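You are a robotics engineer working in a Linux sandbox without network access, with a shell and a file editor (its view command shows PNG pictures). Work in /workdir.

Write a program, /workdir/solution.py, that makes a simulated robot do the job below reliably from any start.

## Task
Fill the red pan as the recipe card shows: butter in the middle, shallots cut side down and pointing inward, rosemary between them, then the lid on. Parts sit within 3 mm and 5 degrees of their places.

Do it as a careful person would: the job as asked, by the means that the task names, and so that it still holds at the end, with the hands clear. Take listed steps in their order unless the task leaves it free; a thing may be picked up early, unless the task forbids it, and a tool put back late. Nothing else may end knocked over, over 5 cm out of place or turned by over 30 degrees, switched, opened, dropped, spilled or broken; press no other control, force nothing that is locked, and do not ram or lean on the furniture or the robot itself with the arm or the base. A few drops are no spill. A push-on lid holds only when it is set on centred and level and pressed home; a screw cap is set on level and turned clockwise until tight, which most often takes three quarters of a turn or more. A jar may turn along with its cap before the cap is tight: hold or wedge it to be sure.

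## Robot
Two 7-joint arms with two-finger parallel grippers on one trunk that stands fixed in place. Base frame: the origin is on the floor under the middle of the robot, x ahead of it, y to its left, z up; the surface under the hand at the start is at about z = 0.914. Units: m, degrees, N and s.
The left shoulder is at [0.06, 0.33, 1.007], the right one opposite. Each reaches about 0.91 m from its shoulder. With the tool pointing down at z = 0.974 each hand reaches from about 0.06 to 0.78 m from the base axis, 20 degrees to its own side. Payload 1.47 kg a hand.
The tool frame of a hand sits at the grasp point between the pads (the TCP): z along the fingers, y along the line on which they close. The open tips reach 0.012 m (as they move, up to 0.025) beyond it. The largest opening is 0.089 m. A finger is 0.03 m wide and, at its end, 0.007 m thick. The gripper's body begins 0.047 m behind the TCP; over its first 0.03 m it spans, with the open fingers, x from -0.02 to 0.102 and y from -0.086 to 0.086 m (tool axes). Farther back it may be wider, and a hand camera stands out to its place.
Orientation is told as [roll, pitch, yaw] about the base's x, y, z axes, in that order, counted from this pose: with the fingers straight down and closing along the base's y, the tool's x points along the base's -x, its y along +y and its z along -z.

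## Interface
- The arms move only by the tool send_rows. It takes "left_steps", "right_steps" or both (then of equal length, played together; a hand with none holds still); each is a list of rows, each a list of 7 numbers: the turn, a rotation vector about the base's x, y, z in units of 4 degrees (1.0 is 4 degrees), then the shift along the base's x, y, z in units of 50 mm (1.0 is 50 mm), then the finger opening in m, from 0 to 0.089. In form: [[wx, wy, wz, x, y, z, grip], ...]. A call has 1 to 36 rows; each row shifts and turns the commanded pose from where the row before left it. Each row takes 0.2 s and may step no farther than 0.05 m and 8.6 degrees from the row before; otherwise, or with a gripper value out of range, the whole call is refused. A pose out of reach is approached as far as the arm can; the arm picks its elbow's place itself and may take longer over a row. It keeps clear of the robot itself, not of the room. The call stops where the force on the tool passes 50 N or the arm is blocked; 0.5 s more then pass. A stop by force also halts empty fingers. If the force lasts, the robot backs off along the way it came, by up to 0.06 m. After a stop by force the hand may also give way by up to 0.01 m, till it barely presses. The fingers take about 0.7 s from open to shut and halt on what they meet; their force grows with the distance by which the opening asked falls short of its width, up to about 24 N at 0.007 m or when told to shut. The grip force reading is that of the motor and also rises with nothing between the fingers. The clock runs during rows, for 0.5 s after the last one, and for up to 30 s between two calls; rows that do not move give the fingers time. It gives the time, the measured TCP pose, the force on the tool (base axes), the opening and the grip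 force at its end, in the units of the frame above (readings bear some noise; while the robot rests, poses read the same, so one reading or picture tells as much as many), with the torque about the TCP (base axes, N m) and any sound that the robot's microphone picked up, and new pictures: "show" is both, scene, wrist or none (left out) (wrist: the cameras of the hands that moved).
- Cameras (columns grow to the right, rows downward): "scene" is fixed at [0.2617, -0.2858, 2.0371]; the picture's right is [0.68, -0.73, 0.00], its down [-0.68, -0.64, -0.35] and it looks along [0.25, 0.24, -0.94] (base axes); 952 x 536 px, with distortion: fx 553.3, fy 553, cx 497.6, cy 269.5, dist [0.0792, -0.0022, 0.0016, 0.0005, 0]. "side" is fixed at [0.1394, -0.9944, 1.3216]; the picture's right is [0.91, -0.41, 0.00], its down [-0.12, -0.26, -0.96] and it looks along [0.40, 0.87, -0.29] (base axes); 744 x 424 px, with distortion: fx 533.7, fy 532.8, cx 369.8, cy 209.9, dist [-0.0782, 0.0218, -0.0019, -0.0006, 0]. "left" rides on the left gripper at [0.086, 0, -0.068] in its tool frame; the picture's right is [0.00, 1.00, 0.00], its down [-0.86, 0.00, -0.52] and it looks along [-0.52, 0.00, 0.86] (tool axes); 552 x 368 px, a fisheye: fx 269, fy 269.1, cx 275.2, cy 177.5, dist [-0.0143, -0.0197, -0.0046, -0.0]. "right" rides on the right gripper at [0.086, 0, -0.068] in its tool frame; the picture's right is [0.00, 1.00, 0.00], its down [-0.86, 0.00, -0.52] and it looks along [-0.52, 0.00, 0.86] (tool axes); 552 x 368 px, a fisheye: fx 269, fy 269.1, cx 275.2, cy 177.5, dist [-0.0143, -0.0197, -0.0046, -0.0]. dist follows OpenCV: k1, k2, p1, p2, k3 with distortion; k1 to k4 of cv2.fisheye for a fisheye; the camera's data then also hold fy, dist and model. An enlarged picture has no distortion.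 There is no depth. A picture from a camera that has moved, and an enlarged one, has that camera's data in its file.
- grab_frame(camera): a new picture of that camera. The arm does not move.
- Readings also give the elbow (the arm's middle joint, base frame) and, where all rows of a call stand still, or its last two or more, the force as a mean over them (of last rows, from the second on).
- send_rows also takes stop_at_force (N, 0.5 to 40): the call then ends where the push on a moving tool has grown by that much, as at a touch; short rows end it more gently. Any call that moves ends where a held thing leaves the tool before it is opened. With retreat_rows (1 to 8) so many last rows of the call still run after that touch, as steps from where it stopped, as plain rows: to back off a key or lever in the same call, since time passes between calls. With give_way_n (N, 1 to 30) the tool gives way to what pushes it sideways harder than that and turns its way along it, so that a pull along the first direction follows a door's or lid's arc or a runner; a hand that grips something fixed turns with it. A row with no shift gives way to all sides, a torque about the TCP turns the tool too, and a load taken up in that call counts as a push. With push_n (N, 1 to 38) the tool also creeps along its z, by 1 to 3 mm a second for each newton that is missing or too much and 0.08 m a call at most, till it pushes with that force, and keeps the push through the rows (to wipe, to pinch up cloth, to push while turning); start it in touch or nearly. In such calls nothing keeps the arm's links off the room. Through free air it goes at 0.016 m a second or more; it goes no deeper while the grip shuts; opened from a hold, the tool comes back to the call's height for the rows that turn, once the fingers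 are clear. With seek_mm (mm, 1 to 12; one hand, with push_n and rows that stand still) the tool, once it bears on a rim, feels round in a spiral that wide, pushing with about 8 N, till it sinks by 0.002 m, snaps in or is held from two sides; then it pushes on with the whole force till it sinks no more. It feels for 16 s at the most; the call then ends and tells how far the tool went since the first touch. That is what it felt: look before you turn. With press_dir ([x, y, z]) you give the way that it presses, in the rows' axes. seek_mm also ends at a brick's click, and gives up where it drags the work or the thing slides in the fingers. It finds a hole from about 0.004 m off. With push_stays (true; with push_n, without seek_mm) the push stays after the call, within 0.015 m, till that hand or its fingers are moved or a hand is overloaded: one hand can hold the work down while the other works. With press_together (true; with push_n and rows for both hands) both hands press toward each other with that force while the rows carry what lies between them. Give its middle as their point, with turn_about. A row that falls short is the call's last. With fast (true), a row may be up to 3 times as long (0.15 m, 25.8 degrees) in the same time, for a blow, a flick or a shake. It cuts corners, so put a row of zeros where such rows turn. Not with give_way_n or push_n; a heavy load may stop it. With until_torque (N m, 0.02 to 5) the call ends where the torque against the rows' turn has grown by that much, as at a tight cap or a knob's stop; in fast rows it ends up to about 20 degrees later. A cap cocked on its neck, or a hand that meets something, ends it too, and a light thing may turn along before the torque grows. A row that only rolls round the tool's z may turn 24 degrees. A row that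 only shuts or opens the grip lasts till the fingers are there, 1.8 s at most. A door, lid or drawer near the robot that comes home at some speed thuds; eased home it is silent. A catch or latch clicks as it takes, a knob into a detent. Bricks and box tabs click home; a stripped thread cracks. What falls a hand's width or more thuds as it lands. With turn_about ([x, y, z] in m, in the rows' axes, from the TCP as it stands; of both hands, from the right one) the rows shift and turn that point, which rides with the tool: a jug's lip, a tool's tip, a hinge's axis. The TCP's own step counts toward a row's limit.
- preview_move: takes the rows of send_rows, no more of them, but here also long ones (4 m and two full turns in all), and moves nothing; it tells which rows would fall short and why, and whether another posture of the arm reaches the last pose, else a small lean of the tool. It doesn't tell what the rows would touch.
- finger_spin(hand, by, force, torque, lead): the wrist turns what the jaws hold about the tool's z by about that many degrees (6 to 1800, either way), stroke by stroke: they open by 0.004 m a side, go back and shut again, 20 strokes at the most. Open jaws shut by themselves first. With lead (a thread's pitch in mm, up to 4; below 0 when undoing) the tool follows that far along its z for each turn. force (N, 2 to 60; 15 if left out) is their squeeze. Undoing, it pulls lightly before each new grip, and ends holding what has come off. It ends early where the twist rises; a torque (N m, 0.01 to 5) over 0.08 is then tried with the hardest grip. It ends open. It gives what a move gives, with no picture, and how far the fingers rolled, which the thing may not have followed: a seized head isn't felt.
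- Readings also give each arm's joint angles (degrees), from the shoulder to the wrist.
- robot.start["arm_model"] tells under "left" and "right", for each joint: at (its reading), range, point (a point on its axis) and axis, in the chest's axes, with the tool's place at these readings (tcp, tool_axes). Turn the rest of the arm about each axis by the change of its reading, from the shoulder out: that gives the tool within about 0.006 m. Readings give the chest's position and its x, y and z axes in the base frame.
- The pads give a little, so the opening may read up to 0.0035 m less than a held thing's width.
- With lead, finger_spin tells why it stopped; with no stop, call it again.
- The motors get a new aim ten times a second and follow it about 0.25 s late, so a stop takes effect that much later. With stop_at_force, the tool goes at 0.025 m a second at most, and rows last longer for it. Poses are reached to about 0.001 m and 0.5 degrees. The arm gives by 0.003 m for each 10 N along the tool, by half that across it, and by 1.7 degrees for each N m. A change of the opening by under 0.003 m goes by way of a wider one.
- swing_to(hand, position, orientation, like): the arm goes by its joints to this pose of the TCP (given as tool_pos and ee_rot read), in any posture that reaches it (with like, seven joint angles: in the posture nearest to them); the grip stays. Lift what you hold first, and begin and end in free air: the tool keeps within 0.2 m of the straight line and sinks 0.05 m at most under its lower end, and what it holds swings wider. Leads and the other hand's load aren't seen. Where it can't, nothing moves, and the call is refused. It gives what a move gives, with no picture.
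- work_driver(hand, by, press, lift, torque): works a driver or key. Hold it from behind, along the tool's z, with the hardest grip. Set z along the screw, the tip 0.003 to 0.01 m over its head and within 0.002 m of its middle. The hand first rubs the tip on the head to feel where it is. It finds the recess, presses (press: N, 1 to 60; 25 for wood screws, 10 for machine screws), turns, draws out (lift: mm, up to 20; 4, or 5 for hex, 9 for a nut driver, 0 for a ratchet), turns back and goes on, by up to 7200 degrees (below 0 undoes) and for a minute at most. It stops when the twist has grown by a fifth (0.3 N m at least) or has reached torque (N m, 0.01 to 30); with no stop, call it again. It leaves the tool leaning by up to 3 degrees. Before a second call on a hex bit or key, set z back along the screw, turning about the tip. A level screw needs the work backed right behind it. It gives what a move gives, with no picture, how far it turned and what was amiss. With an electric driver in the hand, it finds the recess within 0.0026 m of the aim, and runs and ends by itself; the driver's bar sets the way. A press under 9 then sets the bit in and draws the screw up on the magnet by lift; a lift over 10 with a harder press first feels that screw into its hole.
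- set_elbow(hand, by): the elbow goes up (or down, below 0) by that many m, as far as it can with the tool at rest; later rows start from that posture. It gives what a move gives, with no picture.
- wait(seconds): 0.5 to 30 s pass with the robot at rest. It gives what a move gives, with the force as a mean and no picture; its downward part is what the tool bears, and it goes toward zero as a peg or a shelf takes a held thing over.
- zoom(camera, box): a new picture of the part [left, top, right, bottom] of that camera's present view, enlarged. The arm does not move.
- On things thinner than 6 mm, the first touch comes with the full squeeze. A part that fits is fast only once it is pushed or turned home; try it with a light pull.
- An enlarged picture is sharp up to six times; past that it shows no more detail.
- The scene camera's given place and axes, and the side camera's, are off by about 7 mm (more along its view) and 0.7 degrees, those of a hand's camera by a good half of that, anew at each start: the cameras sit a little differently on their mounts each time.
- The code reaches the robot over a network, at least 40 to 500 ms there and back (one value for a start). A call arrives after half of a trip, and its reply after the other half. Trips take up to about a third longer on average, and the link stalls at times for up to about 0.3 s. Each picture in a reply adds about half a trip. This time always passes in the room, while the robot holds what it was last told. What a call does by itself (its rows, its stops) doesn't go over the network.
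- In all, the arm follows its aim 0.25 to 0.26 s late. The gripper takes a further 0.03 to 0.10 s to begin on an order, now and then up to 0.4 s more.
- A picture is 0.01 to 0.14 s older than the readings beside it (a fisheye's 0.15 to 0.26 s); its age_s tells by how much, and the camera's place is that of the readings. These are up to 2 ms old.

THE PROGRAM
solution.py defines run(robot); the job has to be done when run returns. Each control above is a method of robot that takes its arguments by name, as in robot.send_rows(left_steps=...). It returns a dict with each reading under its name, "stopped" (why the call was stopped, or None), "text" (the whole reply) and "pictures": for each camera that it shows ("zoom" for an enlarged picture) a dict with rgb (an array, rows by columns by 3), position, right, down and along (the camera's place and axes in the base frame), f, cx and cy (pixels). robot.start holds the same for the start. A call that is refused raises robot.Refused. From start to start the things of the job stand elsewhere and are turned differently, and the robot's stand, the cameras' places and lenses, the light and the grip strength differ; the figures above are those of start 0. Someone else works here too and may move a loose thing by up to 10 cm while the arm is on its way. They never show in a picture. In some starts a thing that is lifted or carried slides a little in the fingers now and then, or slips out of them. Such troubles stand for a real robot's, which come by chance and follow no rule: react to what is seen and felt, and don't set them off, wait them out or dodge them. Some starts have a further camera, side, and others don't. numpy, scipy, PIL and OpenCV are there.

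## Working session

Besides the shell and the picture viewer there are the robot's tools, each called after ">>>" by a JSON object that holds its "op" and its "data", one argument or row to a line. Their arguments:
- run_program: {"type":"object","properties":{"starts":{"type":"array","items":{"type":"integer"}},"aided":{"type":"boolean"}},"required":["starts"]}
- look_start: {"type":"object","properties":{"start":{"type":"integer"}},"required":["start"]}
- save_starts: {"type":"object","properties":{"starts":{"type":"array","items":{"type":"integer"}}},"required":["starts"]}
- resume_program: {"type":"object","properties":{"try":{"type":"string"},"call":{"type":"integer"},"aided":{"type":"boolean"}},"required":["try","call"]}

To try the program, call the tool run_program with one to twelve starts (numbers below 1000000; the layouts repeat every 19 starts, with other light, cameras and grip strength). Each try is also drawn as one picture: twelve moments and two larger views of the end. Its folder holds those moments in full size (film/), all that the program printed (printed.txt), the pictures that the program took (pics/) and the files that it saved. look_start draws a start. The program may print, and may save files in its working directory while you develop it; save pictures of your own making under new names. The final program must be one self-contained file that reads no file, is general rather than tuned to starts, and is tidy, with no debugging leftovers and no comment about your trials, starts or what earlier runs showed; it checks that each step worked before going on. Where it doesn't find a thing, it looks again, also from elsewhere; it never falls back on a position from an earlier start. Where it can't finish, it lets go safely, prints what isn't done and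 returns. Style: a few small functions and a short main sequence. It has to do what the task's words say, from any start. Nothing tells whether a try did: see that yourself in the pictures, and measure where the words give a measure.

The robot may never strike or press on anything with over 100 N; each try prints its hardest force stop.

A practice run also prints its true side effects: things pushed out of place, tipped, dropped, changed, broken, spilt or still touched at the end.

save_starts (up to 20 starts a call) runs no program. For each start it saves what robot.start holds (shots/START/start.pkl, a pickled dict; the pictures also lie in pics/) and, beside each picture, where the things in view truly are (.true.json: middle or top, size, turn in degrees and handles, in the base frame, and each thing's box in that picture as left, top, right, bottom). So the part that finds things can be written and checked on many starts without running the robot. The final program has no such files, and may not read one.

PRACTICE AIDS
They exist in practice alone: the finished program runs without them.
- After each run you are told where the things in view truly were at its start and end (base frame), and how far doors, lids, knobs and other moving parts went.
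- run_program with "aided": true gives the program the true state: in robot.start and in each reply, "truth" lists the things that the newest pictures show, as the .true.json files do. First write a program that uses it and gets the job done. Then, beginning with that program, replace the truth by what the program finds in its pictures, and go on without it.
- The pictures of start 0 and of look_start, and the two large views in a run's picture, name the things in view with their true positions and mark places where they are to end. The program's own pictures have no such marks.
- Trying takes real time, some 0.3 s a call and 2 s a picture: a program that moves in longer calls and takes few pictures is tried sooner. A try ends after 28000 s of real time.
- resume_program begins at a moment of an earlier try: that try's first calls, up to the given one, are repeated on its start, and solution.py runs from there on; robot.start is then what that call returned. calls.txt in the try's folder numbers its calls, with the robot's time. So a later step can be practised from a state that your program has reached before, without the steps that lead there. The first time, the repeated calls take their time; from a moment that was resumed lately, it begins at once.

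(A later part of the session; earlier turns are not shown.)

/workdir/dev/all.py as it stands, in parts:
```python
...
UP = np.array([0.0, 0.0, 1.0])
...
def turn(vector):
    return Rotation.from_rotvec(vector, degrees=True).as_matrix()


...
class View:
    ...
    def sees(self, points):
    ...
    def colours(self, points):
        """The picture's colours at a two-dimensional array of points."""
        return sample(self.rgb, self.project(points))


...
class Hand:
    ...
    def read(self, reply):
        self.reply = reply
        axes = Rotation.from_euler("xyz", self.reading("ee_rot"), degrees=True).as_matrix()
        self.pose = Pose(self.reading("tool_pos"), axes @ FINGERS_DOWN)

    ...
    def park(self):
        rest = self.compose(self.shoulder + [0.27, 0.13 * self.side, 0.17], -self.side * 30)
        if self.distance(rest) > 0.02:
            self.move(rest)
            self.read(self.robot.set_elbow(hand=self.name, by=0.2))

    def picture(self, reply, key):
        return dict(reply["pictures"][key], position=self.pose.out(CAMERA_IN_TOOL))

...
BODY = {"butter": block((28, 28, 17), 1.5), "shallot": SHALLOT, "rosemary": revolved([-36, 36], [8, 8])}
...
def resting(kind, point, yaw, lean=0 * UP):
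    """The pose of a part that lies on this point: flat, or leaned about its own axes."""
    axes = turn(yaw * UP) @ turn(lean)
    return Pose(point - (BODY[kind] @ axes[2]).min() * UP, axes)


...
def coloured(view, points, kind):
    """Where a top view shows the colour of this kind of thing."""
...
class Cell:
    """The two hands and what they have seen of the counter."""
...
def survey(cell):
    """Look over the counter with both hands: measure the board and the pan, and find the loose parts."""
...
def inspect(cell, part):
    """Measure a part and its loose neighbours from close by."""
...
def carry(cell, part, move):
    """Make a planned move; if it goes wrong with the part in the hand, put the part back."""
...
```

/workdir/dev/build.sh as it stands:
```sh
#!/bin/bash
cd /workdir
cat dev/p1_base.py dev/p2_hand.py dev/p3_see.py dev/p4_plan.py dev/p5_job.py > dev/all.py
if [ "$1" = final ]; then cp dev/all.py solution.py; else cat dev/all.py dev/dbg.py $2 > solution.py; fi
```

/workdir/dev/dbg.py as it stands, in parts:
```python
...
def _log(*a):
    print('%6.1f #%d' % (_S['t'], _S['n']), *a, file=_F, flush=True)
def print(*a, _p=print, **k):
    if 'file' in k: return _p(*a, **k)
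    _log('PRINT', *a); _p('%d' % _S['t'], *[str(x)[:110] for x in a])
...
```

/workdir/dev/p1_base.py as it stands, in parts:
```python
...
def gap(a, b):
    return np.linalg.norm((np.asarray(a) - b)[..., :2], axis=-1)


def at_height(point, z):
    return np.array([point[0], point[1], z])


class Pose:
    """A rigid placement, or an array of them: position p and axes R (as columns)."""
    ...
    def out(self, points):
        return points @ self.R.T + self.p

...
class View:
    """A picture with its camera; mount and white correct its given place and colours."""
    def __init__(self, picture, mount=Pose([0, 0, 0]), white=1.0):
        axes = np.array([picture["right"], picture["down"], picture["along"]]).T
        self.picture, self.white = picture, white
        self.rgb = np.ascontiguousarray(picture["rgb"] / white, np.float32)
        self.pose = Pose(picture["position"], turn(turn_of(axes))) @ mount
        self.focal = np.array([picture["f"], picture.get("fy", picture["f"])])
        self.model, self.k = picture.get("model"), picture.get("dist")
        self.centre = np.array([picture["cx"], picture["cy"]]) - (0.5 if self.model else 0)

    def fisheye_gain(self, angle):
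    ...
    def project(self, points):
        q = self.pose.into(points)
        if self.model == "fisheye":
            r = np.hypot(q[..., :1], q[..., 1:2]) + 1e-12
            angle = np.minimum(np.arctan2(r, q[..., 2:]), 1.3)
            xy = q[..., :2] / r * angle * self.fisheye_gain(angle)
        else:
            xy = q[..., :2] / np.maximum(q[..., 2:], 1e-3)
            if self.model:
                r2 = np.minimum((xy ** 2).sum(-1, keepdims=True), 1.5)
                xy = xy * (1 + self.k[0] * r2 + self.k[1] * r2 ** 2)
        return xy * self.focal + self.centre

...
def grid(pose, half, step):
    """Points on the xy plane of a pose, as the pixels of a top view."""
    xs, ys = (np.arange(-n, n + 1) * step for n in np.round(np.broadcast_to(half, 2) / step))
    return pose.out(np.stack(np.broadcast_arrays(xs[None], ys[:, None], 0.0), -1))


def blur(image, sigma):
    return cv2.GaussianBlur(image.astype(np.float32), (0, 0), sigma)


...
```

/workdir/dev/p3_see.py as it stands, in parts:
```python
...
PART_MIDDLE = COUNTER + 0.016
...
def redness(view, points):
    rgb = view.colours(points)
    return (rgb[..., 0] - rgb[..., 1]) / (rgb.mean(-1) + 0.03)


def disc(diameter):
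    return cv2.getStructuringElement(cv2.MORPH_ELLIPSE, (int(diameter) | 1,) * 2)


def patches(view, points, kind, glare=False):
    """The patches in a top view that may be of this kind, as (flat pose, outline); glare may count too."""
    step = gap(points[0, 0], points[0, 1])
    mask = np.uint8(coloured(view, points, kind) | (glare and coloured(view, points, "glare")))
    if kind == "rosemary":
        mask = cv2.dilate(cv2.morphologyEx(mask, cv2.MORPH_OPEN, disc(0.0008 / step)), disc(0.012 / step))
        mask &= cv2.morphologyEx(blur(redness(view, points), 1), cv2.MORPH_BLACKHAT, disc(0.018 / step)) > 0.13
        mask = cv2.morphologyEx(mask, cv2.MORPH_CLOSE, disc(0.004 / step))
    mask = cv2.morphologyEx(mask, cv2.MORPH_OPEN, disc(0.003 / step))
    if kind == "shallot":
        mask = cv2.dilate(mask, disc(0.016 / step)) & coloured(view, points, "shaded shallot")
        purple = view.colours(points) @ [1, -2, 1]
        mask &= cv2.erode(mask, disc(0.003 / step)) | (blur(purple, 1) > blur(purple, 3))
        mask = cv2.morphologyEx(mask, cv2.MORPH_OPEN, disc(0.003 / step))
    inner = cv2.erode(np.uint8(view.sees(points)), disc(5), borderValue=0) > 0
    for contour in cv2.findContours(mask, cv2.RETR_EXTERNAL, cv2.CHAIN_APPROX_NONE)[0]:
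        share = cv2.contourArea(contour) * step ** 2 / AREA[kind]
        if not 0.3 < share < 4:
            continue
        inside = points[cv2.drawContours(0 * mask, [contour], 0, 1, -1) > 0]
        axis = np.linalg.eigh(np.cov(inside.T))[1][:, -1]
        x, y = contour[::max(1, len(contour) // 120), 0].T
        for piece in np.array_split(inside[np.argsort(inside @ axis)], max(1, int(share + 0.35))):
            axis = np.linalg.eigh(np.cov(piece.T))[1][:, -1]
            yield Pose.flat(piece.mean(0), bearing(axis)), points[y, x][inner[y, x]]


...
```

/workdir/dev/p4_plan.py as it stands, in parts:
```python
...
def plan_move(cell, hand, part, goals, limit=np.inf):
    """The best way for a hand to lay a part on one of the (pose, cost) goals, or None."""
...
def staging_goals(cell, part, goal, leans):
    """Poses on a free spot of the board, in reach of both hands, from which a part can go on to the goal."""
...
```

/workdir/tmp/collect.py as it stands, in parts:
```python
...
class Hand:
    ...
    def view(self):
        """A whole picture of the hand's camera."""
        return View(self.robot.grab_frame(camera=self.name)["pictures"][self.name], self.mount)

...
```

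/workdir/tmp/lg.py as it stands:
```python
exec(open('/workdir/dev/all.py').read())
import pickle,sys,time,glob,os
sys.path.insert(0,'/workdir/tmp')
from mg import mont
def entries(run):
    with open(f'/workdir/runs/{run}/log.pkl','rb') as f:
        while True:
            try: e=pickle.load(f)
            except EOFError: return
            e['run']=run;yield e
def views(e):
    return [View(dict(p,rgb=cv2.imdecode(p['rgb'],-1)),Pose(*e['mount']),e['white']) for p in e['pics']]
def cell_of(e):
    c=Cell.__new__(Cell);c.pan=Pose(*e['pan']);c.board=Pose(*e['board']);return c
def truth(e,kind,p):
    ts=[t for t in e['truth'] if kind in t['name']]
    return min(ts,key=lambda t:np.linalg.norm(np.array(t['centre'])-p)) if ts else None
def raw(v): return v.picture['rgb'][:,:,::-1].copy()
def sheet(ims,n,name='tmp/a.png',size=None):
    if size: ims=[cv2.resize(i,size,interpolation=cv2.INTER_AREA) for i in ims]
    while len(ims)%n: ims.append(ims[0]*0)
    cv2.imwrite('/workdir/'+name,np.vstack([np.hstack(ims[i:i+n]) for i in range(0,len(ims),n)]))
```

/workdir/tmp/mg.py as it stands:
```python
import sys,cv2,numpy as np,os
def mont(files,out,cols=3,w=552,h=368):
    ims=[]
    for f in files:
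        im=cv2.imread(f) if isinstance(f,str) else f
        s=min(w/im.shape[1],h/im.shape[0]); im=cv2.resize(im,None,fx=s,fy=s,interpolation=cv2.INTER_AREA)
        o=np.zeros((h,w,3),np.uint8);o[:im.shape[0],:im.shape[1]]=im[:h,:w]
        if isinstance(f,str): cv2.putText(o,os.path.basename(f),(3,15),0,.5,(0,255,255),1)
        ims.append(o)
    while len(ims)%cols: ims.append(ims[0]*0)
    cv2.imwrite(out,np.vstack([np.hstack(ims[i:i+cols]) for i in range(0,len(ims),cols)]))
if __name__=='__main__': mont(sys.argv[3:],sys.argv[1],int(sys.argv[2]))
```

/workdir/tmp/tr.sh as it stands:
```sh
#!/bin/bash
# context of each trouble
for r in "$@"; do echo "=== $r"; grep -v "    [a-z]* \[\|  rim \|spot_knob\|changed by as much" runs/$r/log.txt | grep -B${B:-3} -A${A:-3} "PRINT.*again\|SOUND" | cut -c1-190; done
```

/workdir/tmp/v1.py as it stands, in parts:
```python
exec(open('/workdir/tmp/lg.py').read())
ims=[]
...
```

View /workdir/tmp/a.png

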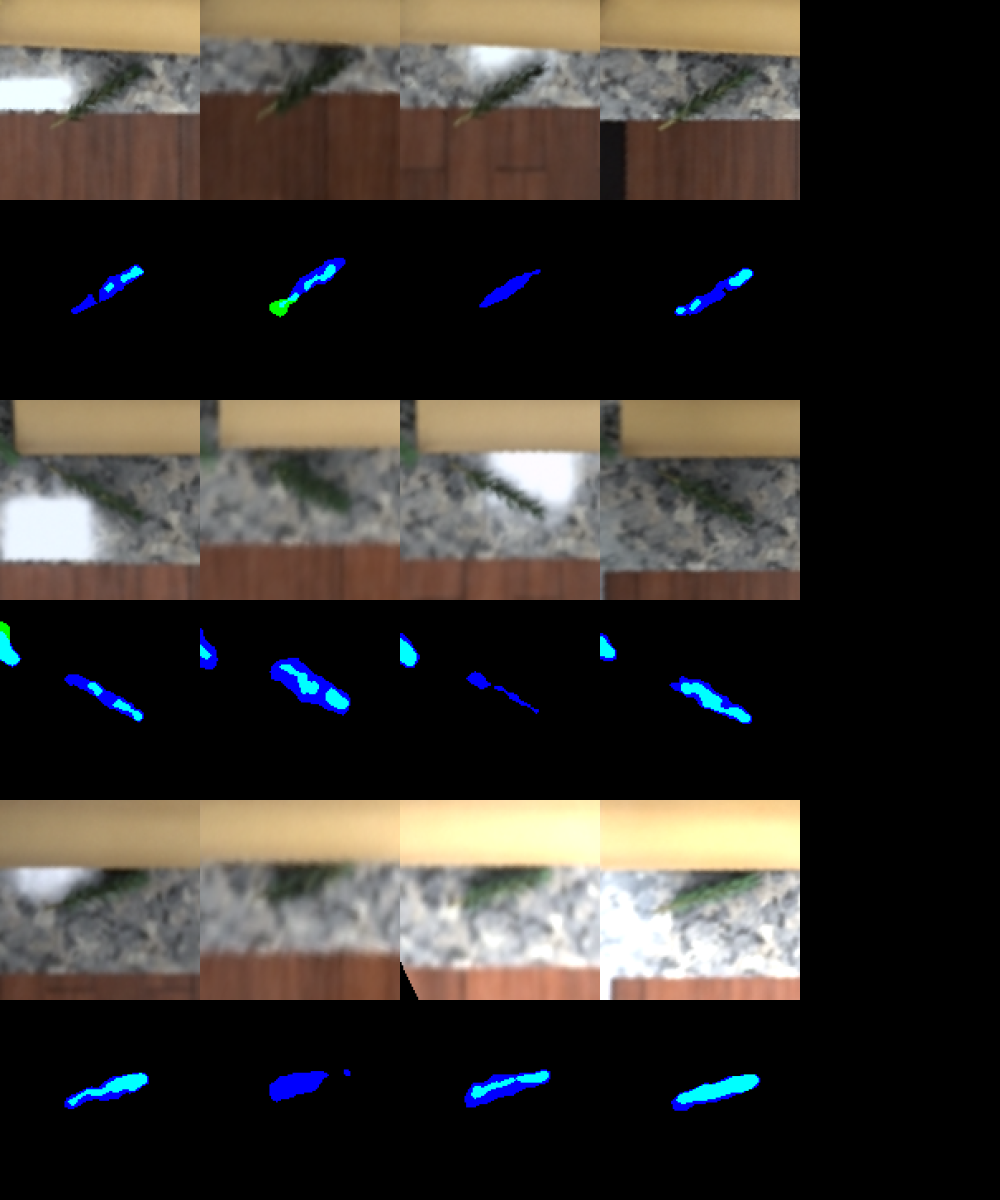

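```bash
cd /workdir; python - <<'EOF'
p='dev/p3_see.py';s=open(p).read()
s=s.replace("""    if kind == "rosemary":
        mask = cv2.dilate(cv2.morphologyEx(mask, cv2.MORPH_OPEN, disc(0.0008 / step)), disc(0.012 / step))
        mask &= cv2.morphologyEx(blur(redness(view, points), 1), cv2.MORPH_BLACKHAT, disc(0.018 / step)) > 0.13
        mask = cv2""","""    if kind == "rosemary" and view.enlarged:
        mask = cv2.dilate(cv2.morphologyEx(mask, cv2.MORPH_OPEN, disc(0.0008 / step)), disc(0.012 / step))
        mask &= cv2.morphologyEx(blur(redness(view, points), 1), cv2.MORPH_BLACKHAT, disc(0.018 / step)) > 0.13
    if kind == "rosemary":
        mask = cv2""")
open(p,'w').write(s)
p='dev/p1_base.py';s=open(p).read()
s=s.replace("""        self.centre = np.array([picture["cx"], picture["cy"]]) - (0.5 if self.model else 0)
""","""        self.enlarged = self.model is None
        self.centre = np.array([picture["cx"], picture["cy"]]) - (0 if self.enlarged else 0.5)
""")
s=s.replace("""            if self.model:
                r2""","""            if not self.enlarged:
                r2""")
open(p,'w').write(s)
EOF
bash dev/build.sh
cat > tmp/v2.py <<'EOF'
# sightings in every survey: votes per sighting
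exec(open('/workdir/tmp/lg.py').read())
K=sys.argv[1].split(',')
def votes(vs,middle,kind):
    points = grid(Pose(at_height(middle, PART_MIDDLE)), 0.5, 0.001)
    poses = [pose for view in vs for pose, _ in patches(view, points, kind)];out=[]
    while poses:
        spots = np.array([pose.p for pose in poses]);d = gap(spots[:, None], spots);best = (d < 0.014).sum(1).argmax()
        out.append((int((d[best]<.014).sum()),spots[d[best]<.014].mean(0)))
        poses = list(itertools.compress(poses, d[best] > 0.028))
    return out
for run in sys.argv[2:]:
    es=[e for e in entries(run) if e['tag']=='sweep'];k=0
    for a,b in zip(es,es[1:]):
        if a['hand']==b['hand'] or gap(b['point'],b['pan'][0])>.01 or gap(a['point'],a['pan'][0])<.15: continue
        k+=1
        if k>3: break
        vs=views(a)+views(b);G=float(os.environ.get('GAIN',1))
        if G!=1: vs=[View(dict(v.picture,rgb=np.uint8(np.minimum(v.picture['rgb']*G,254))),Pose(*e['mount']),e['white']*G) for e in (a,b) for v in views(e)]
        s=''
        for kind in K:
            o=votes(vs,(b['pan'][0]+b['board'][0])/2,kind);n=dict(butter=1,shallot=5,rosemary=2)[kind]
            s+=' %s %s | %s'%(kind[0],[v for v,_ in o[:n]],[(v,p[:2].round(2).tolist()) if v>1 else v for v,p in o[n:n+2]])
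            if len(o)<n or o[n-1][0]<2: s+=' MISSING'
        print(run,b['n'],s,flush=True)
EOF
export OMP_NUM_THREADS=1; (timeout 560 python tmp/v2.py rosemary 011_start{38..49} > tmp/o1.txt 2>&1 &) ; timeout 560 python tmp/v2.py rosemary 015_start{50..56} 015_start{59,64,68} > tmp/o2.txt 2>&1; sleep 15; cat tmp/o1.txt tmp/o2.txt
```

```text
011_start38 30  r [7, 5] | []
011_start39 30  r [6, 6] | []
011_start39 75  r [5, 5] | []
011_start39 148  r [7, 6] | []
011_start40 30  r [3, 3] | []
011_start40 437  r [5, 3] | []
011_start41 30  r [7, 1] | [] MISSING
011_start41 385  r [5, 3] | [1]
011_start42 30  r [7, 5] | []
011_start42 266  r [7, 5] | []
011_start43 30  r [4, 4] | []
011_start44 30  r [7, 4] | []
011_start44 229  r [7, 5] | []
011_start44 272  r [8, 2] | []
011_start45 30  r [7, 5] | []
011_start45 206  r [7, 6] | []
011_start45 314  r [9, 5] | []
011_start46 30  r [6, 4] | []
011_start46 166  r [6, 4] | []
011_start47 30  r [7, 5] | []
011_start47 60  r [7, 5] | []
011_start47 91  r [7, 6] | []
015_start50 30  r [5, 3] | []
015_start50 167  r [6, 4] | []
015_start50 254  r [5, 4] | []
015_start51 30  r [6, 5] | []
015_start51 306  r [6, 5] | []
015_start52 30  r [6, 3] | []
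015_start52 345  r [7, 4] | []
015_start52 503  r [7, 4] | []
015_start53 30  r [7, 6] | []
015_start54 30  r [7, 5] | []
015_start54 107  r [7, 4] | []
015_start55 30  r [7, 5] | []
015_start55 237  r [6, 5] | []
015_start56 30  r [7, 5] | []
015_start59 30  r [3, 3] | []
015_start59 290  r [5, 3] | []
015_start59 472  r [7, 4] | []
015_start64 30  r [7, 5] | []
015_start64 325  r [6, 6] | []
015_start64 458  r [5] | [] MISSING
015_start68 30  r [6, 5] | []
```

```bash
cd /workdir; B=6 A=12 bash tmp/tr.sh 015_start64 | sed -n 22,60p; grep -n "CARRY.*r[~>!]\|inspect rosemary" runs/015_start64/log.txt | cut -c1-200
```

```text
 896.7 #405   over right p[0.5105, 0.0605, 1.0149] tw-80 lean0 j7 85 w71.8 g10.3 F[0.1, 0.2, -0.6]
 908.0 #411   down right p[0.51, 0.0599, 0.9464] tw-80 lean0 j7 85 w71.8 g9.4 F[0.0, -0.1, 0.7] d[-0.6, 0.2, 0.2] r[-0.2, 0.0, 0.1]
 918.9 #419 inspect rosemary [0.5003, 0.0674, 0.934] 51.4 tilt 0 roll -90 err [-0.7, 0.4, 0.0] yaw 0.4 tilt 0/90
 928.1 #422 CARRY Lr~ lean 45/0 twist -8/-8 spin -90 pitch 45 roll 0 at [0.0, -12.9, 4.1] w 72/84 goal [0.5013, 0.0673, 0.934] 50.9
 949.4 #433   took left p[0.5001, 0.0673, 0.9505] tw-7 lean45 j7 -80 w72.2 g9.4 F[0.3, 0.4, 0.7] d[-0.1, -0.2, -0.6] r[-0.3, 0.1, 0.2]
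 952.0 #434   stopped send_rows stopped in row 9 (left hand): the held thing left the tool; the commanded pose is now the measured one
 955.1 #436 PRINT rosemary: stopped in row 9 (left hand): the held thing left the tool; the commanded pose is now the measured one; looking again
1009.5 #458 survey pan [0.7306, -0.1629, 0.919] -79.2 ([-0.8, 0.9, 0.0], -79.0) board err [-0.2, 0.2, 0.0] yaw -0.1 tilt 0/0 cpu 222
1049.9 #464 inspect rosemary [0.4218, 0.1595, 0.9334] 158.5 tilt 22 roll 0 err [-0.2, 0.5, 1.4] yaw -0.5 tilt 22/25
1058.0 #467 CARRY Lr~ lean 22/0 twist 4/-101 spin 0 pitch 0 roll 0 at [-0.0, -0.0, -5.0] w 16/28 goal [0.5327, -0.0096, 0.934] 43.0
1078.0 #478   took left p[0.4139, 0.163, 0.952] tw3 lean22 j7 0 w16.6 g12.5 F[0.3, -0.7, 0.2] d[-0.7, 0.7, -0.4] r[-0.1, -0.3, -0.3]
1083.4 #479   over left p[0.5327, -0.0093, 1.0147] tw-101 lean0 j7 -99 w16.6 g11.5 F[-0.2, 0.4, -0.5]
1094.1 #485   down left p[0.5333, -0.0095, 0.9565] tw-101 lean0 j7 -98 w16.6 g11.7 F[-0.3, -0.1, -0.1] d[0.6, 0.1, 2.0] r[-0.0, -0.4, 0.2]
1111.8 #495 inspect rosemary [0.5319, -0.01, 0.934] 43.3 tilt 0 roll 0 err [-0.1, 0.0, 0.0] yaw -0.7 tilt 0/0
1111.8 #496 CARRY Rr> lean 20/20 twist 9/9 spin 0 pitch 20 roll 0 at [0.5, 0.0, -1.4] w 16/28 goal [0.7889, -0.1373, 0.927] 23.7
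1129.9 #504   took right p[0.5261, -0.0155, 0.9567] tw9 lean20 j7 -13 w16.1 g12.1 F[-0.6, 0.0, 0.1] d[0.2, 0.1, 0.1] r[0.3, 0.1, -0.1]
1134.0 #505   over right p[0.7807, -0.1401, 1.0147] tw9 lean20 j7 -10 w16.1 g12.3 F[-0.1, 0.6, -0.3]
1146.1 #511   down right p[0.7811, -0.1403, 0.9497] tw9 lean20 j7 -10 w16.1 g12.5 F[0.6, 0.5, 0.5] d[-0.3, 0.3, 0.1] r[-0.0, -0.2, -0.1]
1155.3 #519 inspect rosemary [0.7885, -0.1368, 0.927] 23.2 tilt 0 roll 0 err [-0.5, 0.2, 0.0] yaw -0.8 tilt 0/0
105: 868.3 #394 inspect rosemary [0.4147, -0.0687, 0.922] 135.1 tilt 0 roll -135 err [-0.3, 0.3, 0.0] yaw 0.1 tilt 0/135
106: 868.3 #395 CARRY Rr~ lean 45/0 twist 9/-80 spin -90 pitch 45 roll 0 at [-0.0, -12.9, 4.1] w 72/84 goal [0.5013, 0.0673, 0.934] 50.9
111: 918.9 #419 inspect rosemary [0.5003, 0.0674, 0.934] 51.4 tilt 0 roll -90 err [-0.7, 0.4, 0.0] yaw 0.4 tilt 0/90
112: 928.1 #422 CARRY Lr~ lean 45/0 twist -8/-8 spin -90 pitch 45 roll 0 at [0.0, -12.9, 4.1] w 72/84 goal [0.5013, 0.0673, 0.934] 50.9
126:1049.9 #464 inspect rosemary [0.4218, 0.1595, 0.9334] 158.5 tilt 22 roll 0 err [-0.2, 0.5, 1.4] yaw -0.5 tilt 22/25
127:1058.0 #467 CARRY Lr~ lean 22/0 twist 4/-101 spin 0 pitch 0 roll 0 at [-0.0, -0.0, -5.0] w 16/28 goal [0.5327, -0.0096, 0.934] 43.0
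132:1111.8 #495 inspect rosemary [0.5319, -0.01, 0.934] 43.3 tilt 0 roll 0 err [-0.1, 0.0, 0.0] yaw -0.7 tilt 0/0
133:1111.8 #496 CARRY Rr> lean 20/20 twist 9/9 spin 0 pitch 20 roll 0 at [0.5, 0.0, -1.4] w 16/28 goal [0.7889, -0.1373, 0.927] 23.7
139:1155.3 #519 inspect rosemary [0.7885, -0.1368, 0.927] 23.2 tilt 0 roll 0 err [-0.5, 0.2, 0.0] yaw -0.8 tilt 0/0
141:1166.0 #525 inspect rosemary [0.4937, 0.0734, 0.934] 51.5 tilt 0 roll -90 err [-0.3, 0.4, 0.0] yaw 0.5 tilt 0/90
142:1174.9 #528 CARRY Lr~ lean 45/0 twist -8/99 spin -90 pitch 45 roll 0 at [0.0, -11.4, 5.6] w 72/84 goal [0.5018, 0.0672, 0.934] 159.3
147:1224.2 #552 inspect rosemary [0.5027, 0.067, 0.934] 159.3 tilt 0 roll -45 err [-0.3, 0.0, 0.0] yaw 0.3 tilt 0/45
148:1232.4 #555 CARRY Lr~ lean 0/45 twist -79/-35 spin 90 pitch 0 roll 0 at [0.0, 12.0, -6.5] w 72/84 goal [0.5018, 0.0672, 0.934] -155.7
153:1286.4 #583 inspect rosemary [0.5014, 0.0678, 0.934] -157.1 tilt 0 roll 0 err [0.4, -0.2, 0.0] yaw -0.1 tilt 0/0
154:1286.4 #584 CARRY Rr> lean 0/0 twist -19/-18 spin 0 pitch 0 roll 0 at [0.0, 0.0, -6.5] w 16/28 goal [0.6669, -0.1606, 0.927] 178.0
160:1333.8 #610 inspect rosemary [0.6675, -0.1602, 0.927] 178.0 tilt 0 roll 0 err [-0.5, -0.2, 0.0] yaw -0.0 tilt 0/0
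181:1398.6 #652 inspect rosemary [0.7882, -0.137, 0.927] 23.2 tilt 0 roll 0 err [-0.8, 0.0, 0.0] yaw -0.8 tilt 0/0
184:1407.5 #658 inspect rosemary [0.6678, -0.1599, 0.927] 178.0 tilt 0 roll 0 err [-0.2, 0.1, 0.0] yaw 0.0 tilt 0/0
```

```bash
cd /workdir; cat > tmp/v1.py <<'EOF'
exec(open('/workdir/tmp/lg.py').read())
ims=[]
for run,n in (('011_start41',30),('015_start64',458),('015_start59',30),('011_start40',30)):
    es=[e for e in entries(run) if e['tag']=='sweep']
    i=[i for i,e in enumerate(es) if e['n']==n][0]
    a,b=es[i-1],es[i]
    print(run,[ (t['name'][:4],t['centre']) for e in (a,b) for t in e['truth'] if 'rosem' in t['name']])
    row=[]
    for v in views(a)[:4]:
        P=grid(Pose([*a['point'][:2],PART_MIDDLE]),.25,.001)
        rgb=np.uint8(np.clip(v.colours(P)*110,0,255))[:,:,::-1]*v.sees(P)[...,None]
        m=coloured(v,P,'rosemary');rgb=rgb.copy();rgb[m]=(255,0,0)
        for pose,_ in patches(v,P,'rosemary'):
            x,y=((pose.p-P[0,0])[:2]*1000).astype(int);cv2.circle(rgb,(int(x),int(y)),30,(0,255,255),2)
        row.append(rgb)
    ims+=row
sheet(ims,4,size=(330,330))
EOF
OMP_NUM_THREADS=1 python tmp/v1.py
```

```text
011_start41 [('rose', [0.655, -0.001, 0.934]), ('rose', [0.386, 0.196, 0.922]), ('rose', [0.655, -0.001, 0.934]), ('rose', [0.386, 0.196, 0.922])]
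015_start64 [('rose', [0.422, 0.159, 0.932]), ('rose', [0.494, 0.073, 0.934]), ('rose', [0.422, 0.159, 0.932]), ('rose', [0.494, 0.073, 0.934])]
015_start59 [('rose', [0.42, 0.207, 0.928]), ('rose', [0.493, 0.25, 0.922]), ('rose', [0.42, 0.207, 0.928]), ('rose', [0.493, 0.25, 0.922])]
011_start40 [('rose', [0.42, 0.207, 0.928]), ('rose', [0.493, 0.25, 0.922]), ('rose', [0.42, 0.207, 0.928]), ('rose', [0.493, 0.25, 0.922])]
```

View /workdir/tmp/a.png

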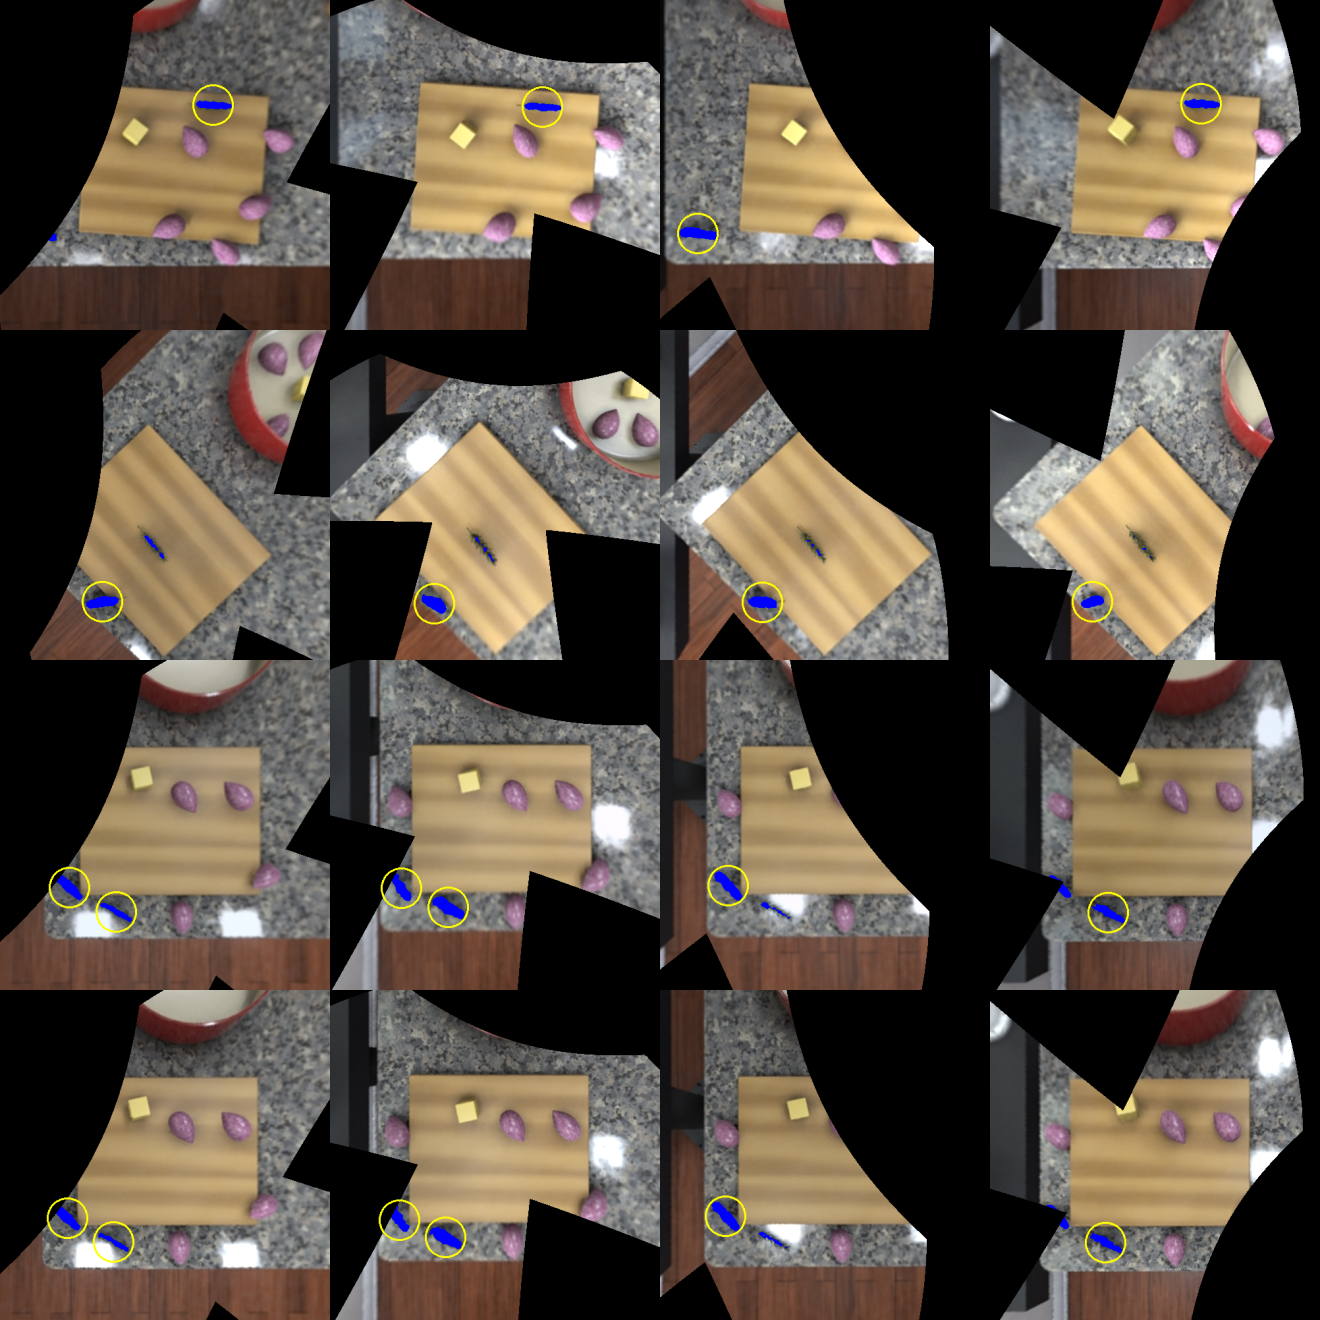

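```bash
cd /workdir; python - <<'EOF'
p='dev/p3_see.py';s=open(p).read()
s=s.replace("""    if kind == "rosemary" and view.enlarged:
        mask = cv2.dilate(cv2.morphologyEx(mask, cv2.MORPH_OPEN, disc(0.0008 / step)), disc(0.012 / step))
        mask &= cv2.morphologyEx(blur(redness(view, points), 1), cv2.MORPH_BLACKHAT, disc(0.018 / step)) > 0.13
    if kind == "rosemary":
        mask = cv2.morphologyEx(mask, cv2.MORPH_CLOSE""","""    if kind == "rosemary":
        near = cv2.dilate(cv2.morphologyEx(mask, cv2.MORPH_OPEN, disc(0.0008 / step)), disc(0.012 / step))
        greener = cv2.morphologyEx(blur(redness(view, points), 1), cv2.MORPH_BLACKHAT, disc(0.018 / step)) > 0.13
        mask = cv2.morphologyEx(near & greener | mask & (not view.enlarged), cv2.MORPH_CLOSE""")
open(p,'w').write(s)
EOF
bash dev/build.sh
export OMP_NUM_THREADS=1; (timeout 560 python tmp/v2.py rosemary 011_start{38..49} > tmp/o1.txt 2>&1 &) ; timeout 560 python tmp/v2.py rosemary 015_start{50..56} 015_start{59,64,68} > tmp/o2.txt 2>&1; sleep 15; cat tmp/o1.txt tmp/o2.txt | sed 's/_start/ /' | paste - - - ; grep -h -A5 "CARRY.*w 72" runs/015_*/log.txt | grep "CARRY\|left the tool\|inspect" | grep -v "PRINT" | cut -c1-130 | grep -A1 "w 72" | grep -v "^--" | awk '{$1="";$2=""; print}' | cut -c1-100
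```

```text
011 38 30  r [7, 5] | []	011 39 30  r [6, 6] | []	011 39 75  r [5, 5] | []
011 39 148  r [7, 6] | []	011 40 30  r [3, 3] | []	011 40 437  r [5, 3] | []
011 41 30  r [7, 1] | [] MISSING	011 41 385  r [5, 4] | [1]	011 42 30  r [7, 6] | []
011 42 266  r [7, 6] | []	011 43 30  r [4, 4] | []	011 44 30  r [7, 4] | []
011 44 229  r [7, 5] | []	011 44 272  r [8, 2] | []	011 45 30  r [7, 5] | []
011 45 206  r [8, 6] | []	011 45 314  r [9, 5] | []	011 46 30  r [6, 4] | []
011 46 166  r [6, 4] | []	011 47 30  r [7, 5] | []	011 47 60  r [7, 5] | []
011 47 91  r [7, 6] | []	015 50 30  r [5, 3] | []	015 50 167  r [6, 4] | []
015 50 254  r [6, 4] | []	015 51 30  r [6, 5] | []	015 51 306  r [6, 5] | []
015 52 30  r [6, 3] | []	015 52 345  r [7, 4] | []	015 52 503  r [7, 4] | []
015 53 30  r [7, 6] | []	015 54 30  r [7, 5] | []	015 54 107  r [7, 4] | []
015 55 30  r [7, 5] | []	015 55 237  r [6, 6] | []	015 56 30  r [7, 5] | []
015 59 30  r [4, 3] | []	015 59 290  r [5, 3] | []	015 59 472  r [7, 4] | []
015 64 30  r [7, 5] | []	015 64 325  r [7, 6] | []	015 64 458  r [5, 4] | []
015 68 30  r [6, 5] | []		
  CARRY Lr~ lean 0/45 twist 118/119 spin 90 pitch 0 roll 0 at [-0.0, 12.0, -6.5] w 72/84 goal [0.535
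  inspect rosemary [0.5349, 0.1142, 0.934] 3.0 tilt 0 roll 0 err [-0.1, 0.2, 0.0] yaw -0.0 tilt 0/0
  CARRY Lr~ lean 0/45 twist -111/89 spin -90 pitch 0 roll 0 at [0.0, -12.0, -3.0] w 72/84 goal [0.52
  inspect rosemary [0.5304, 0.1105, 0.934] 154.0 tilt 0 roll 135 err [0.4, 0.5, 0.0] yaw -1.0 tilt 0
  CARRY Lr~ lean 0/45 twist 88/89 spin -90 pitch 0 roll 0 at [0.0, -12.0, -6.5] w 72/84 goal [0.5296
  inspect rosemary [0.5293, 0.1107, 0.934] 154.2 tilt 0 roll 90 err [0.3, 0.7, 0.0] yaw -0.8 tilt 0/
  CARRY Lr~ lean 0/45 twist 88/89 spin -90 pitch 0 roll 0 at [-0.0, -12.0, -6.5] w 72/84 goal [0.529
  inspect rosemary [0.53, 0.1095, 0.934] 154.3 tilt 0 roll 45 err [1.0, 0.5, 0.0] yaw -0.7 tilt 0/45
  CARRY Lr~ lean 0/45 twist 88/89 spin -90 pitch 0 roll 0 at [0.0, -12.0, -6.5] w 72/84 goal [0.5296
  inspect rosemary [0.5294, 0.1101, 0.934] 153.9 tilt 0 roll 0 err [0.4, 0.1, 0.0] yaw -0.1 tilt 0/0
  CARRY Lr~ lean 0/45 twist -92/-94 spin 90 pitch 0 roll 0 at [-0.0, 12.0, -6.5] w 72/84 goal [0.559
  inspect rosemary [0.5606, 0.0905, 0.934] 150.5 tilt 0 roll -45 err [-0.4, -0.5, 0.0] yaw 0.5 tilt 
  CARRY Lr~ lean 0/45 twist -93/-94 spin 90 pitch 0 roll 0 at [-0.0, 12.0, -6.5] w 72/84 goal [0.559
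  inspect rosemary [0.56, 0.0891, 0.934] 149.0 tilt 0 roll 0 err [-0.0, -0.9, 0.0] yaw 0.0 tilt 0/0
  CARRY Rr~ lean 45/0 twist 9/-80 spin -90 pitch 45 roll 0 at [-0.0, -12.9, 4.1] w 72/84 goal [0.501
  inspect rosemary [0.5003, 0.0674, 0.934] 51.4 tilt 0 roll -90 err [-0.7, 0.4, 0.0] yaw 0.4 tilt 0/
  CARRY Lr~ lean 45/0 twist -8/-8 spin -90 pitch 45 roll 0 at [0.0, -12.9, 4.1] w 72/84 goal [0.5013
  stopped send_rows stopped in row 9 (left hand): the held thing left the tool; the commanded pose i
  CARRY Lr~ lean 45/0 twist -8/99 spin -90 pitch 45 roll 0 at [0.0, -11.4, 5.6] w 72/84 goal [0.5018
  inspect rosemary [0.5027, 0.067, 0.934] 159.3 tilt 0 roll -45 err [-0.3, 0.0, 0.0] yaw 0.3 tilt 0/
  CARRY Lr~ lean 0/45 twist -79/-35 spin 90 pitch 0 roll 0 at [0.0, 12.0, -6.5] w 72/84 goal [0.5018
  inspect rosemary [0.5014, 0.0678, 0.934] -157.1 tilt 0 roll 0 err [0.4, -0.2, 0.0] yaw -0.1 tilt 0
  CARRY Rr~ lean 0/45 twist 98/10 spin -90 pitch 0 roll 0 at [-0.0, -12.0, -6.5] w 72/84 goal [0.465
  inspect rosemary [0.4658, 0.1687, 0.934] 151.1 tilt 0 roll 90 err [0.8, 0.7, 0.0] yaw -0.9 tilt 0/
  CARRY Lr~ lean 0/45 twist 81/83 spin -90 pitch 0 roll 0 at [0.0, -12.0, -6.5] w 72/84 goal [0.4651
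  inspect rosemary [0.4653, 0.1692, 0.934] 150.7 tilt 0 roll 45 err [0.3, 0.2, 0.0] yaw -0.3 tilt 0/
  CARRY Lr~ lean 0/45 twist 81/83 spin -90 pitch 0 roll 0 at [0.0, -12.0, -6.5] w 72/84 goal [0.4651
  inspect rosemary [0.4658, 0.1691, 0.934] 152.4 tilt 0 roll 0 err [-0.2, -0.9, 0.0] yaw -0.6 tilt 0
```

```bash
cd /workdir; ls runs/015_start50 runs/015_start50/film | head -40; du -sh runs; df -h . | tail -1; grep -c "" runs/015_start50/calls.txt; for r in 50 51 54 55 59 64 52; do B=3 A=0 bash tmp/tr.sh 015_start$r | grep -v "survey pan\|no free\|^--" | cut -c1-175 | head -24; done
```

```text
runs/015_start50:
calls.txt
film
film.png
log.pkl
log.txt
pics
printed.txt
solution.py

runs/015_start50/film:
00_0s.png
01_40s.png
02_141s.png
03_200s.png
04_281s.png
05_424s.png
06_680s.png
07_936s.png
08_1154s.png
09_1349s.png
10_1667s.png
11_1884s.png
3.8G	runs
/dev/vda        252G  5.6G   76G   7% /
886
=== 015_start50
 288.7 #131 CARRY Ls~ lean 0/0 twist -77/-58 spin 0 pitch 0 roll 0 at [-6.0, 0.0, -8.0] w 33/45 goal [0.5352, 0.1148, 0.9355] -81.9
 310.4 #142   took left p[0.66, 0.1968, 0.952] tw-76 lean0 j7 -71 w32.7 g16.4 F[-0.1, 0.0, 1.0] d[-0.2, 0.3, -0.5] r[0.3, -0.1, 0.2]
 312.7 #143   stopped send_rows stopped in row 8 (left hand): the held thing left the tool; the commanded pose is now the measured one
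 315.6 #145 PRINT shallot: stopped in row 8 (left hand): the held thing left the tool; the commanded pose is now the measured one; looking again
 484.9 #216 CARRY Rs> lean 0/0 twist 55/55 spin 0 pitch 0 roll 0 at [-6.0, -0.0, -8.0] w 33/45 goal [0.6207, -0.0597, 0.9285] -99.3
 506.7 #227   took right p[0.5338, 0.1211, 0.9523] tw55 lean0 j7 -48 w32.9 g16.2 F[1.0, -0.5, -0.4] d[-0.8, 0.5, -0.2] r[-0.4, -0.2, 0.2]
 509.5 #228   stopped send_rows stopped in row 11 (right hand): the held thing left the tool; the commanded pose is now the measured one
 512.5 #230 PRINT shallot: stopped in row 11 (right hand): the held thing left the tool; the commanded pose is now the measured one; looking again
 759.1 #335 CARRY Rs> lean 0/0 twist 72/-72 spin 15 pitch 0 roll 0 at [-6.0, -0.0, -8.0] w 35/47 goal [0.6289, -0.1892, 0.9285] 106.5
 775.1 #341   took right p[0.5384, 0.1224, 0.9527] tw72 lean0 j7 -64 w33.7 g13.7 F[0.5, 0.6, 1.2] d[-0.2, -0.1, 0.4] r[0.0, 0.2, -0.0]
 778.8 #342   stopped send_rows stopped in row 15 (right hand): the held thing left the tool; the commanded pose is now the measured one
 781.8 #344 PRINT shallot: stopped in row 15 (right hand): the held thing left the tool; the commanded pose is now the measured one; looking again
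1096.4 #497 CARRY Ls~ lean 0/0 twist 89/-88 spin -15 pitch 0 roll 0 at [-6.0, 0.0, -8.0] w 35/47 goal [0.5352, 0.1149, 0.9355] 81.8
1118.0 #508   took left p[0.6622, 0.1962, 0.9533] tw89 lean0 j7 88 w33.0 g9.9 F[-0.1, -0.8, 2.6] d[0.2, -0.2, 1.0] r[-0.1, 0.1, 0.0]
1124.1 #509   stopped send_rows stopped in row 27 (left hand): the held thing left the tool; the commanded pose is now the measured one
1127.3 #511 PRINT shallot: stopped in row 27 (left hand): the held thing left the tool; the commanded pose is now the measured one; looking again
1476.5 #680   down right p[0.6686, -0.1489, 0.9456] tw-39 lean0 j7 52 w15.7 g17.6 F[0.8, -0.2, 0.5] d[-0.5, 0.4, -0.4] r[0.3, 0.2, -0.4]
1485.6 #688 inspect rosemary [0.6695, -0.1497, 0.927] -22.8 tilt 0 roll 0 err [0.5, -0.7, 0.0] yaw -0.8 tilt 0/0
1485.6 #688   OFF rosemary 0.20 [0.6, -0.2, 0.0] -0.7
=== 015_start51
 509.9 #269 CARRY Rs> lean 0/0 twist -12/-13 spin 0 pitch 0 roll 0 at [-6.0, -0.0, -8.0] w 33/45 goal [0.4937, -0.1872, 0.9285] 5.5
 527.8 #279   took right p[0.5057, 0.1279, 0.9524] tw-12 lean0 j7 21 w32.4 g11.6 F[0.4, 0.2, 0.3] d[0.1, -0.1, -0.1] r[-0.1, -0.2, -0.0]
 530.4 #280   stopped send_rows stopped in row 11 (right hand): the held thing left the tool; the commanded pose is now the measured one
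 533.2 #282 PRINT shallot: stopped in row 11 (right hand): the held thing left the tool; the commanded pose is now the measured one; looking again
=== 015_start54
 163.9 #71 CARRY Ls~ lean 16/0 twist 6/65 spin -15 pitch -0 roll -0 at [-6.0, 0.0, -8.0] w 35/47 goal [0.4802, 0.0949, 0.9355] -128.5
 183.6 #82   took left p[0.6021, 0.1533, 0.9437] tw6 lean16 j7 7 w33.5 g7.6 F[0.7, 0.0, 0.4] d[-0.7, -0.6, -0.3] r[-0.0, 0.1, 0.3]
 187.0 #83   stopped send_rows stopped in row 15 (left hand): the held thing left the tool; the commanded pose is now the measured one
 189.7 #85 PRINT shallot: stopped in row 15 (left hand): the held thing left the tool; the commanded pose is now the measured one; looking again
=== 015_start55
 397.7 #191   OFF shallot 0.19 [0.3, -0.0, 0.0] 0.9
 411.5 #199 inspect shallot [0.6637, 0.163, 0.9355] -98.0 tilt 0 roll 0 err [-0.3, -0.0, 0.5] yaw 0.0 tilt 0/0
 411.5 #200 CARRY Ls~ lean 0/0 twist 97/-12 spin 0 pitch 0 roll 0 at [-6.0, 0.0, -8.0] w 33/45 goal [0.5299, 0.0352, 0.9355] 135.7
 439.5 #215 PRINT shallot: the fingers shut on nothing; looking again
=== 015_start59
 495.9 #254 CARRY Ls~ lean 11/30 twist -15/-128 spin 0 pitch 30 roll -0 at [-11.5, 0.0, -0.5] w 33/45 goal [0.5595, 0.0894, 0.9355] 26.5
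 516.5 #265   took left p[0.7327, 0.1951, 0.9546] tw-15 lean11 j7 -12 w30.9 g9.9 F[0.2, -0.6, -0.5] d[-0.0, -0.1, 1.1] r[0.3, 0.2, -0.1]
 522.5 #266   stopped send_rows stopped in row 23 (left hand): the held thing left the tool; the commanded pose is now the measured one
 525.4 #268 PRINT shallot: stopped in row 23 (left hand): the held thing left the tool; the commanded pose is now the measured one; looking again
 872.1 #440   down right p[0.6689, -0.1986, 0.9456] tw-34 lean0 j7 34 w16.0 g17.8 F[0.2, -1.3, 1.2] d[0.2, 0.7, -0.4] r[-0.2, 0.2, 0.1]
 880.9 #448 inspect rosemary [0.6696, -0.1995, 0.927] -22.3 tilt 0 roll 0 err [-0.4, -0.5, 0.0] yaw -0.3 tilt 0/0
 880.9 #448   OFF rosemary 0.29 [0.8, 0.1, 0.0] -0.3
=== 015_start64
 617.3 #289 CARRY Ls~ lean 0/0 twist 119/-15 spin 0 pitch 0 roll 0 at [-6.0, 0.0, -8.0] w 33/45 goal [0.5015, 0.0673, 0.9355] 134.3
 642.9 #300   took left p[0.5133, 0.28, 0.9398] tw119 lean0 j7 119 w32.9 g9.4 F[-0.1, -0.4, -1.2] d[-0.6, 0.0, -0.7] r[0.4, -0.0, 0.1]
 646.6 #301   stopped send_rows stopped in row 15 (left hand): the held thing left the tool; the commanded pose is now the measured one
 649.8 #303 PRINT shallot: stopped in row 15 (left hand): the held thing left the tool; the commanded pose is now the measured one; looking again
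 928.1 #422 CARRY Lr~ lean 45/0 twist -8/-8 spin -90 pitch 45 roll 0 at [0.0, -12.9, 4.1] w 72/84 goal [0.5013, 0.0673, 0.934] 50.9
 949.4 #433   took left p[0.5001, 0.0673, 0.9505] tw-7 lean45 j7 -80 w72.2 g9.4 F[0.3, 0.4, 0.7] d[-0.1, -0.2, -0.6] r[-0.3, 0.1, 0.2]
 952.0 #434   stopped send_rows stopped in row 9 (left hand): the held thing left the tool; the commanded pose is now the measured one
 955.1 #436 PRINT rosemary: stopped in row 9 (left hand): the held thing left the tool; the commanded pose is now the measured one; looking again
=== 015_start52
 594.7 #297   down left p[0.4768, 0.1413, 0.9518] tw43 lean0 j7 43 w34.0 g13.2 F[-0.5, 0.8, -1.0] d[-0.1, -0.0, -0.5] r[0.1, 0.0, -0.1]
 610.4 #307 inspect shallot [0.4767, 0.142, 0.9355] 32.4 tilt 0 roll 0 err [0.7, 0.0, 0.5] yaw -0.6 tilt 0/0
 610.4 #308 CARRY Rs> lean 0/0 twist -16/-15 spin 0 pitch 0 roll 0 at [-6.0, -0.0, -8.0] w 33/45 goal [0.4376, -0.1877, 0.9285] 5.6
 635.0 #321 PRINT shallot: the fingers shut on nothing; looking again
 958.6 #471   down right p[0.5672, -0.2045, 0.9487] tw-34 lean10 j7 25 w16.4 g17.1 F[-0.9, -0.6, 0.5] d[0.2, -0.3, 0.5] r[-0.1, 0.0, -0.1]
 967.7 #479 inspect rosemary [0.5637, -0.2031, 0.927] -20.5 tilt 0 roll 0 err [-0.3, -0.1, 0.0] yaw -0.5 tilt 0/0
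 967.7 #479   OFF rosemary 0.08 [0.3, -0.0, 0.0] -0.4
```

```bash
cd /workdir; cat > tmp/exp.py <<'EOF'

def rolled(kind,goal,vec,drop=0):
    R=goal.R@turn(vec);z=goal.out(BODY[kind])[:,2].min()-(BODY[kind]@R.T)[:,2].min()+drop
    return Pose(at_height(goal.p,z),R)
_job = _run
def _run(robot):
    cell = Cell(robot); survey(cell)
    done = 0
    for part in sorted([p for p in cell.parts if p.kind == 'shallot'], key=lambda p: gap(p.pose.p, cell.board.p)):
        try:
            inspect(cell, part)
            G = staging_goals(cell, part, cell.pan, [0 * UP])
            if done == 1: G = [(resting('shallot', cell.pan.out(np.array([.03, .02, 0])), y), 0) for y in range(0, 360, 45)]
            goals = [(rolled('shallot', g, [0, a, 0], d), c + 2000 * d) for g, c in G for a in (100, -100) for d in (0, .008, .016)]
            move = plan_move(cell, cell.helper, part, goals) or plan_move(cell, cell.cook, part, goals)
            if not move: _log('no plan'); continue
            carry(cell, part, move)
        except Trouble as t: _log('T', t); continue
        done += 1
        if done == 2: break
    cell.hands[0].park(); cell.hands[1].park()
    _log('NOW THE JOB')
    Cell.__init__ = lambda s, r: s.__dict__.update(cell.__dict__, fresh=False, parts=[]) or _S.update(cell=s)
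    _job(robot)
EOF
bash dev/build.sh x tmp/exp.py
```

```text
(no output)
```

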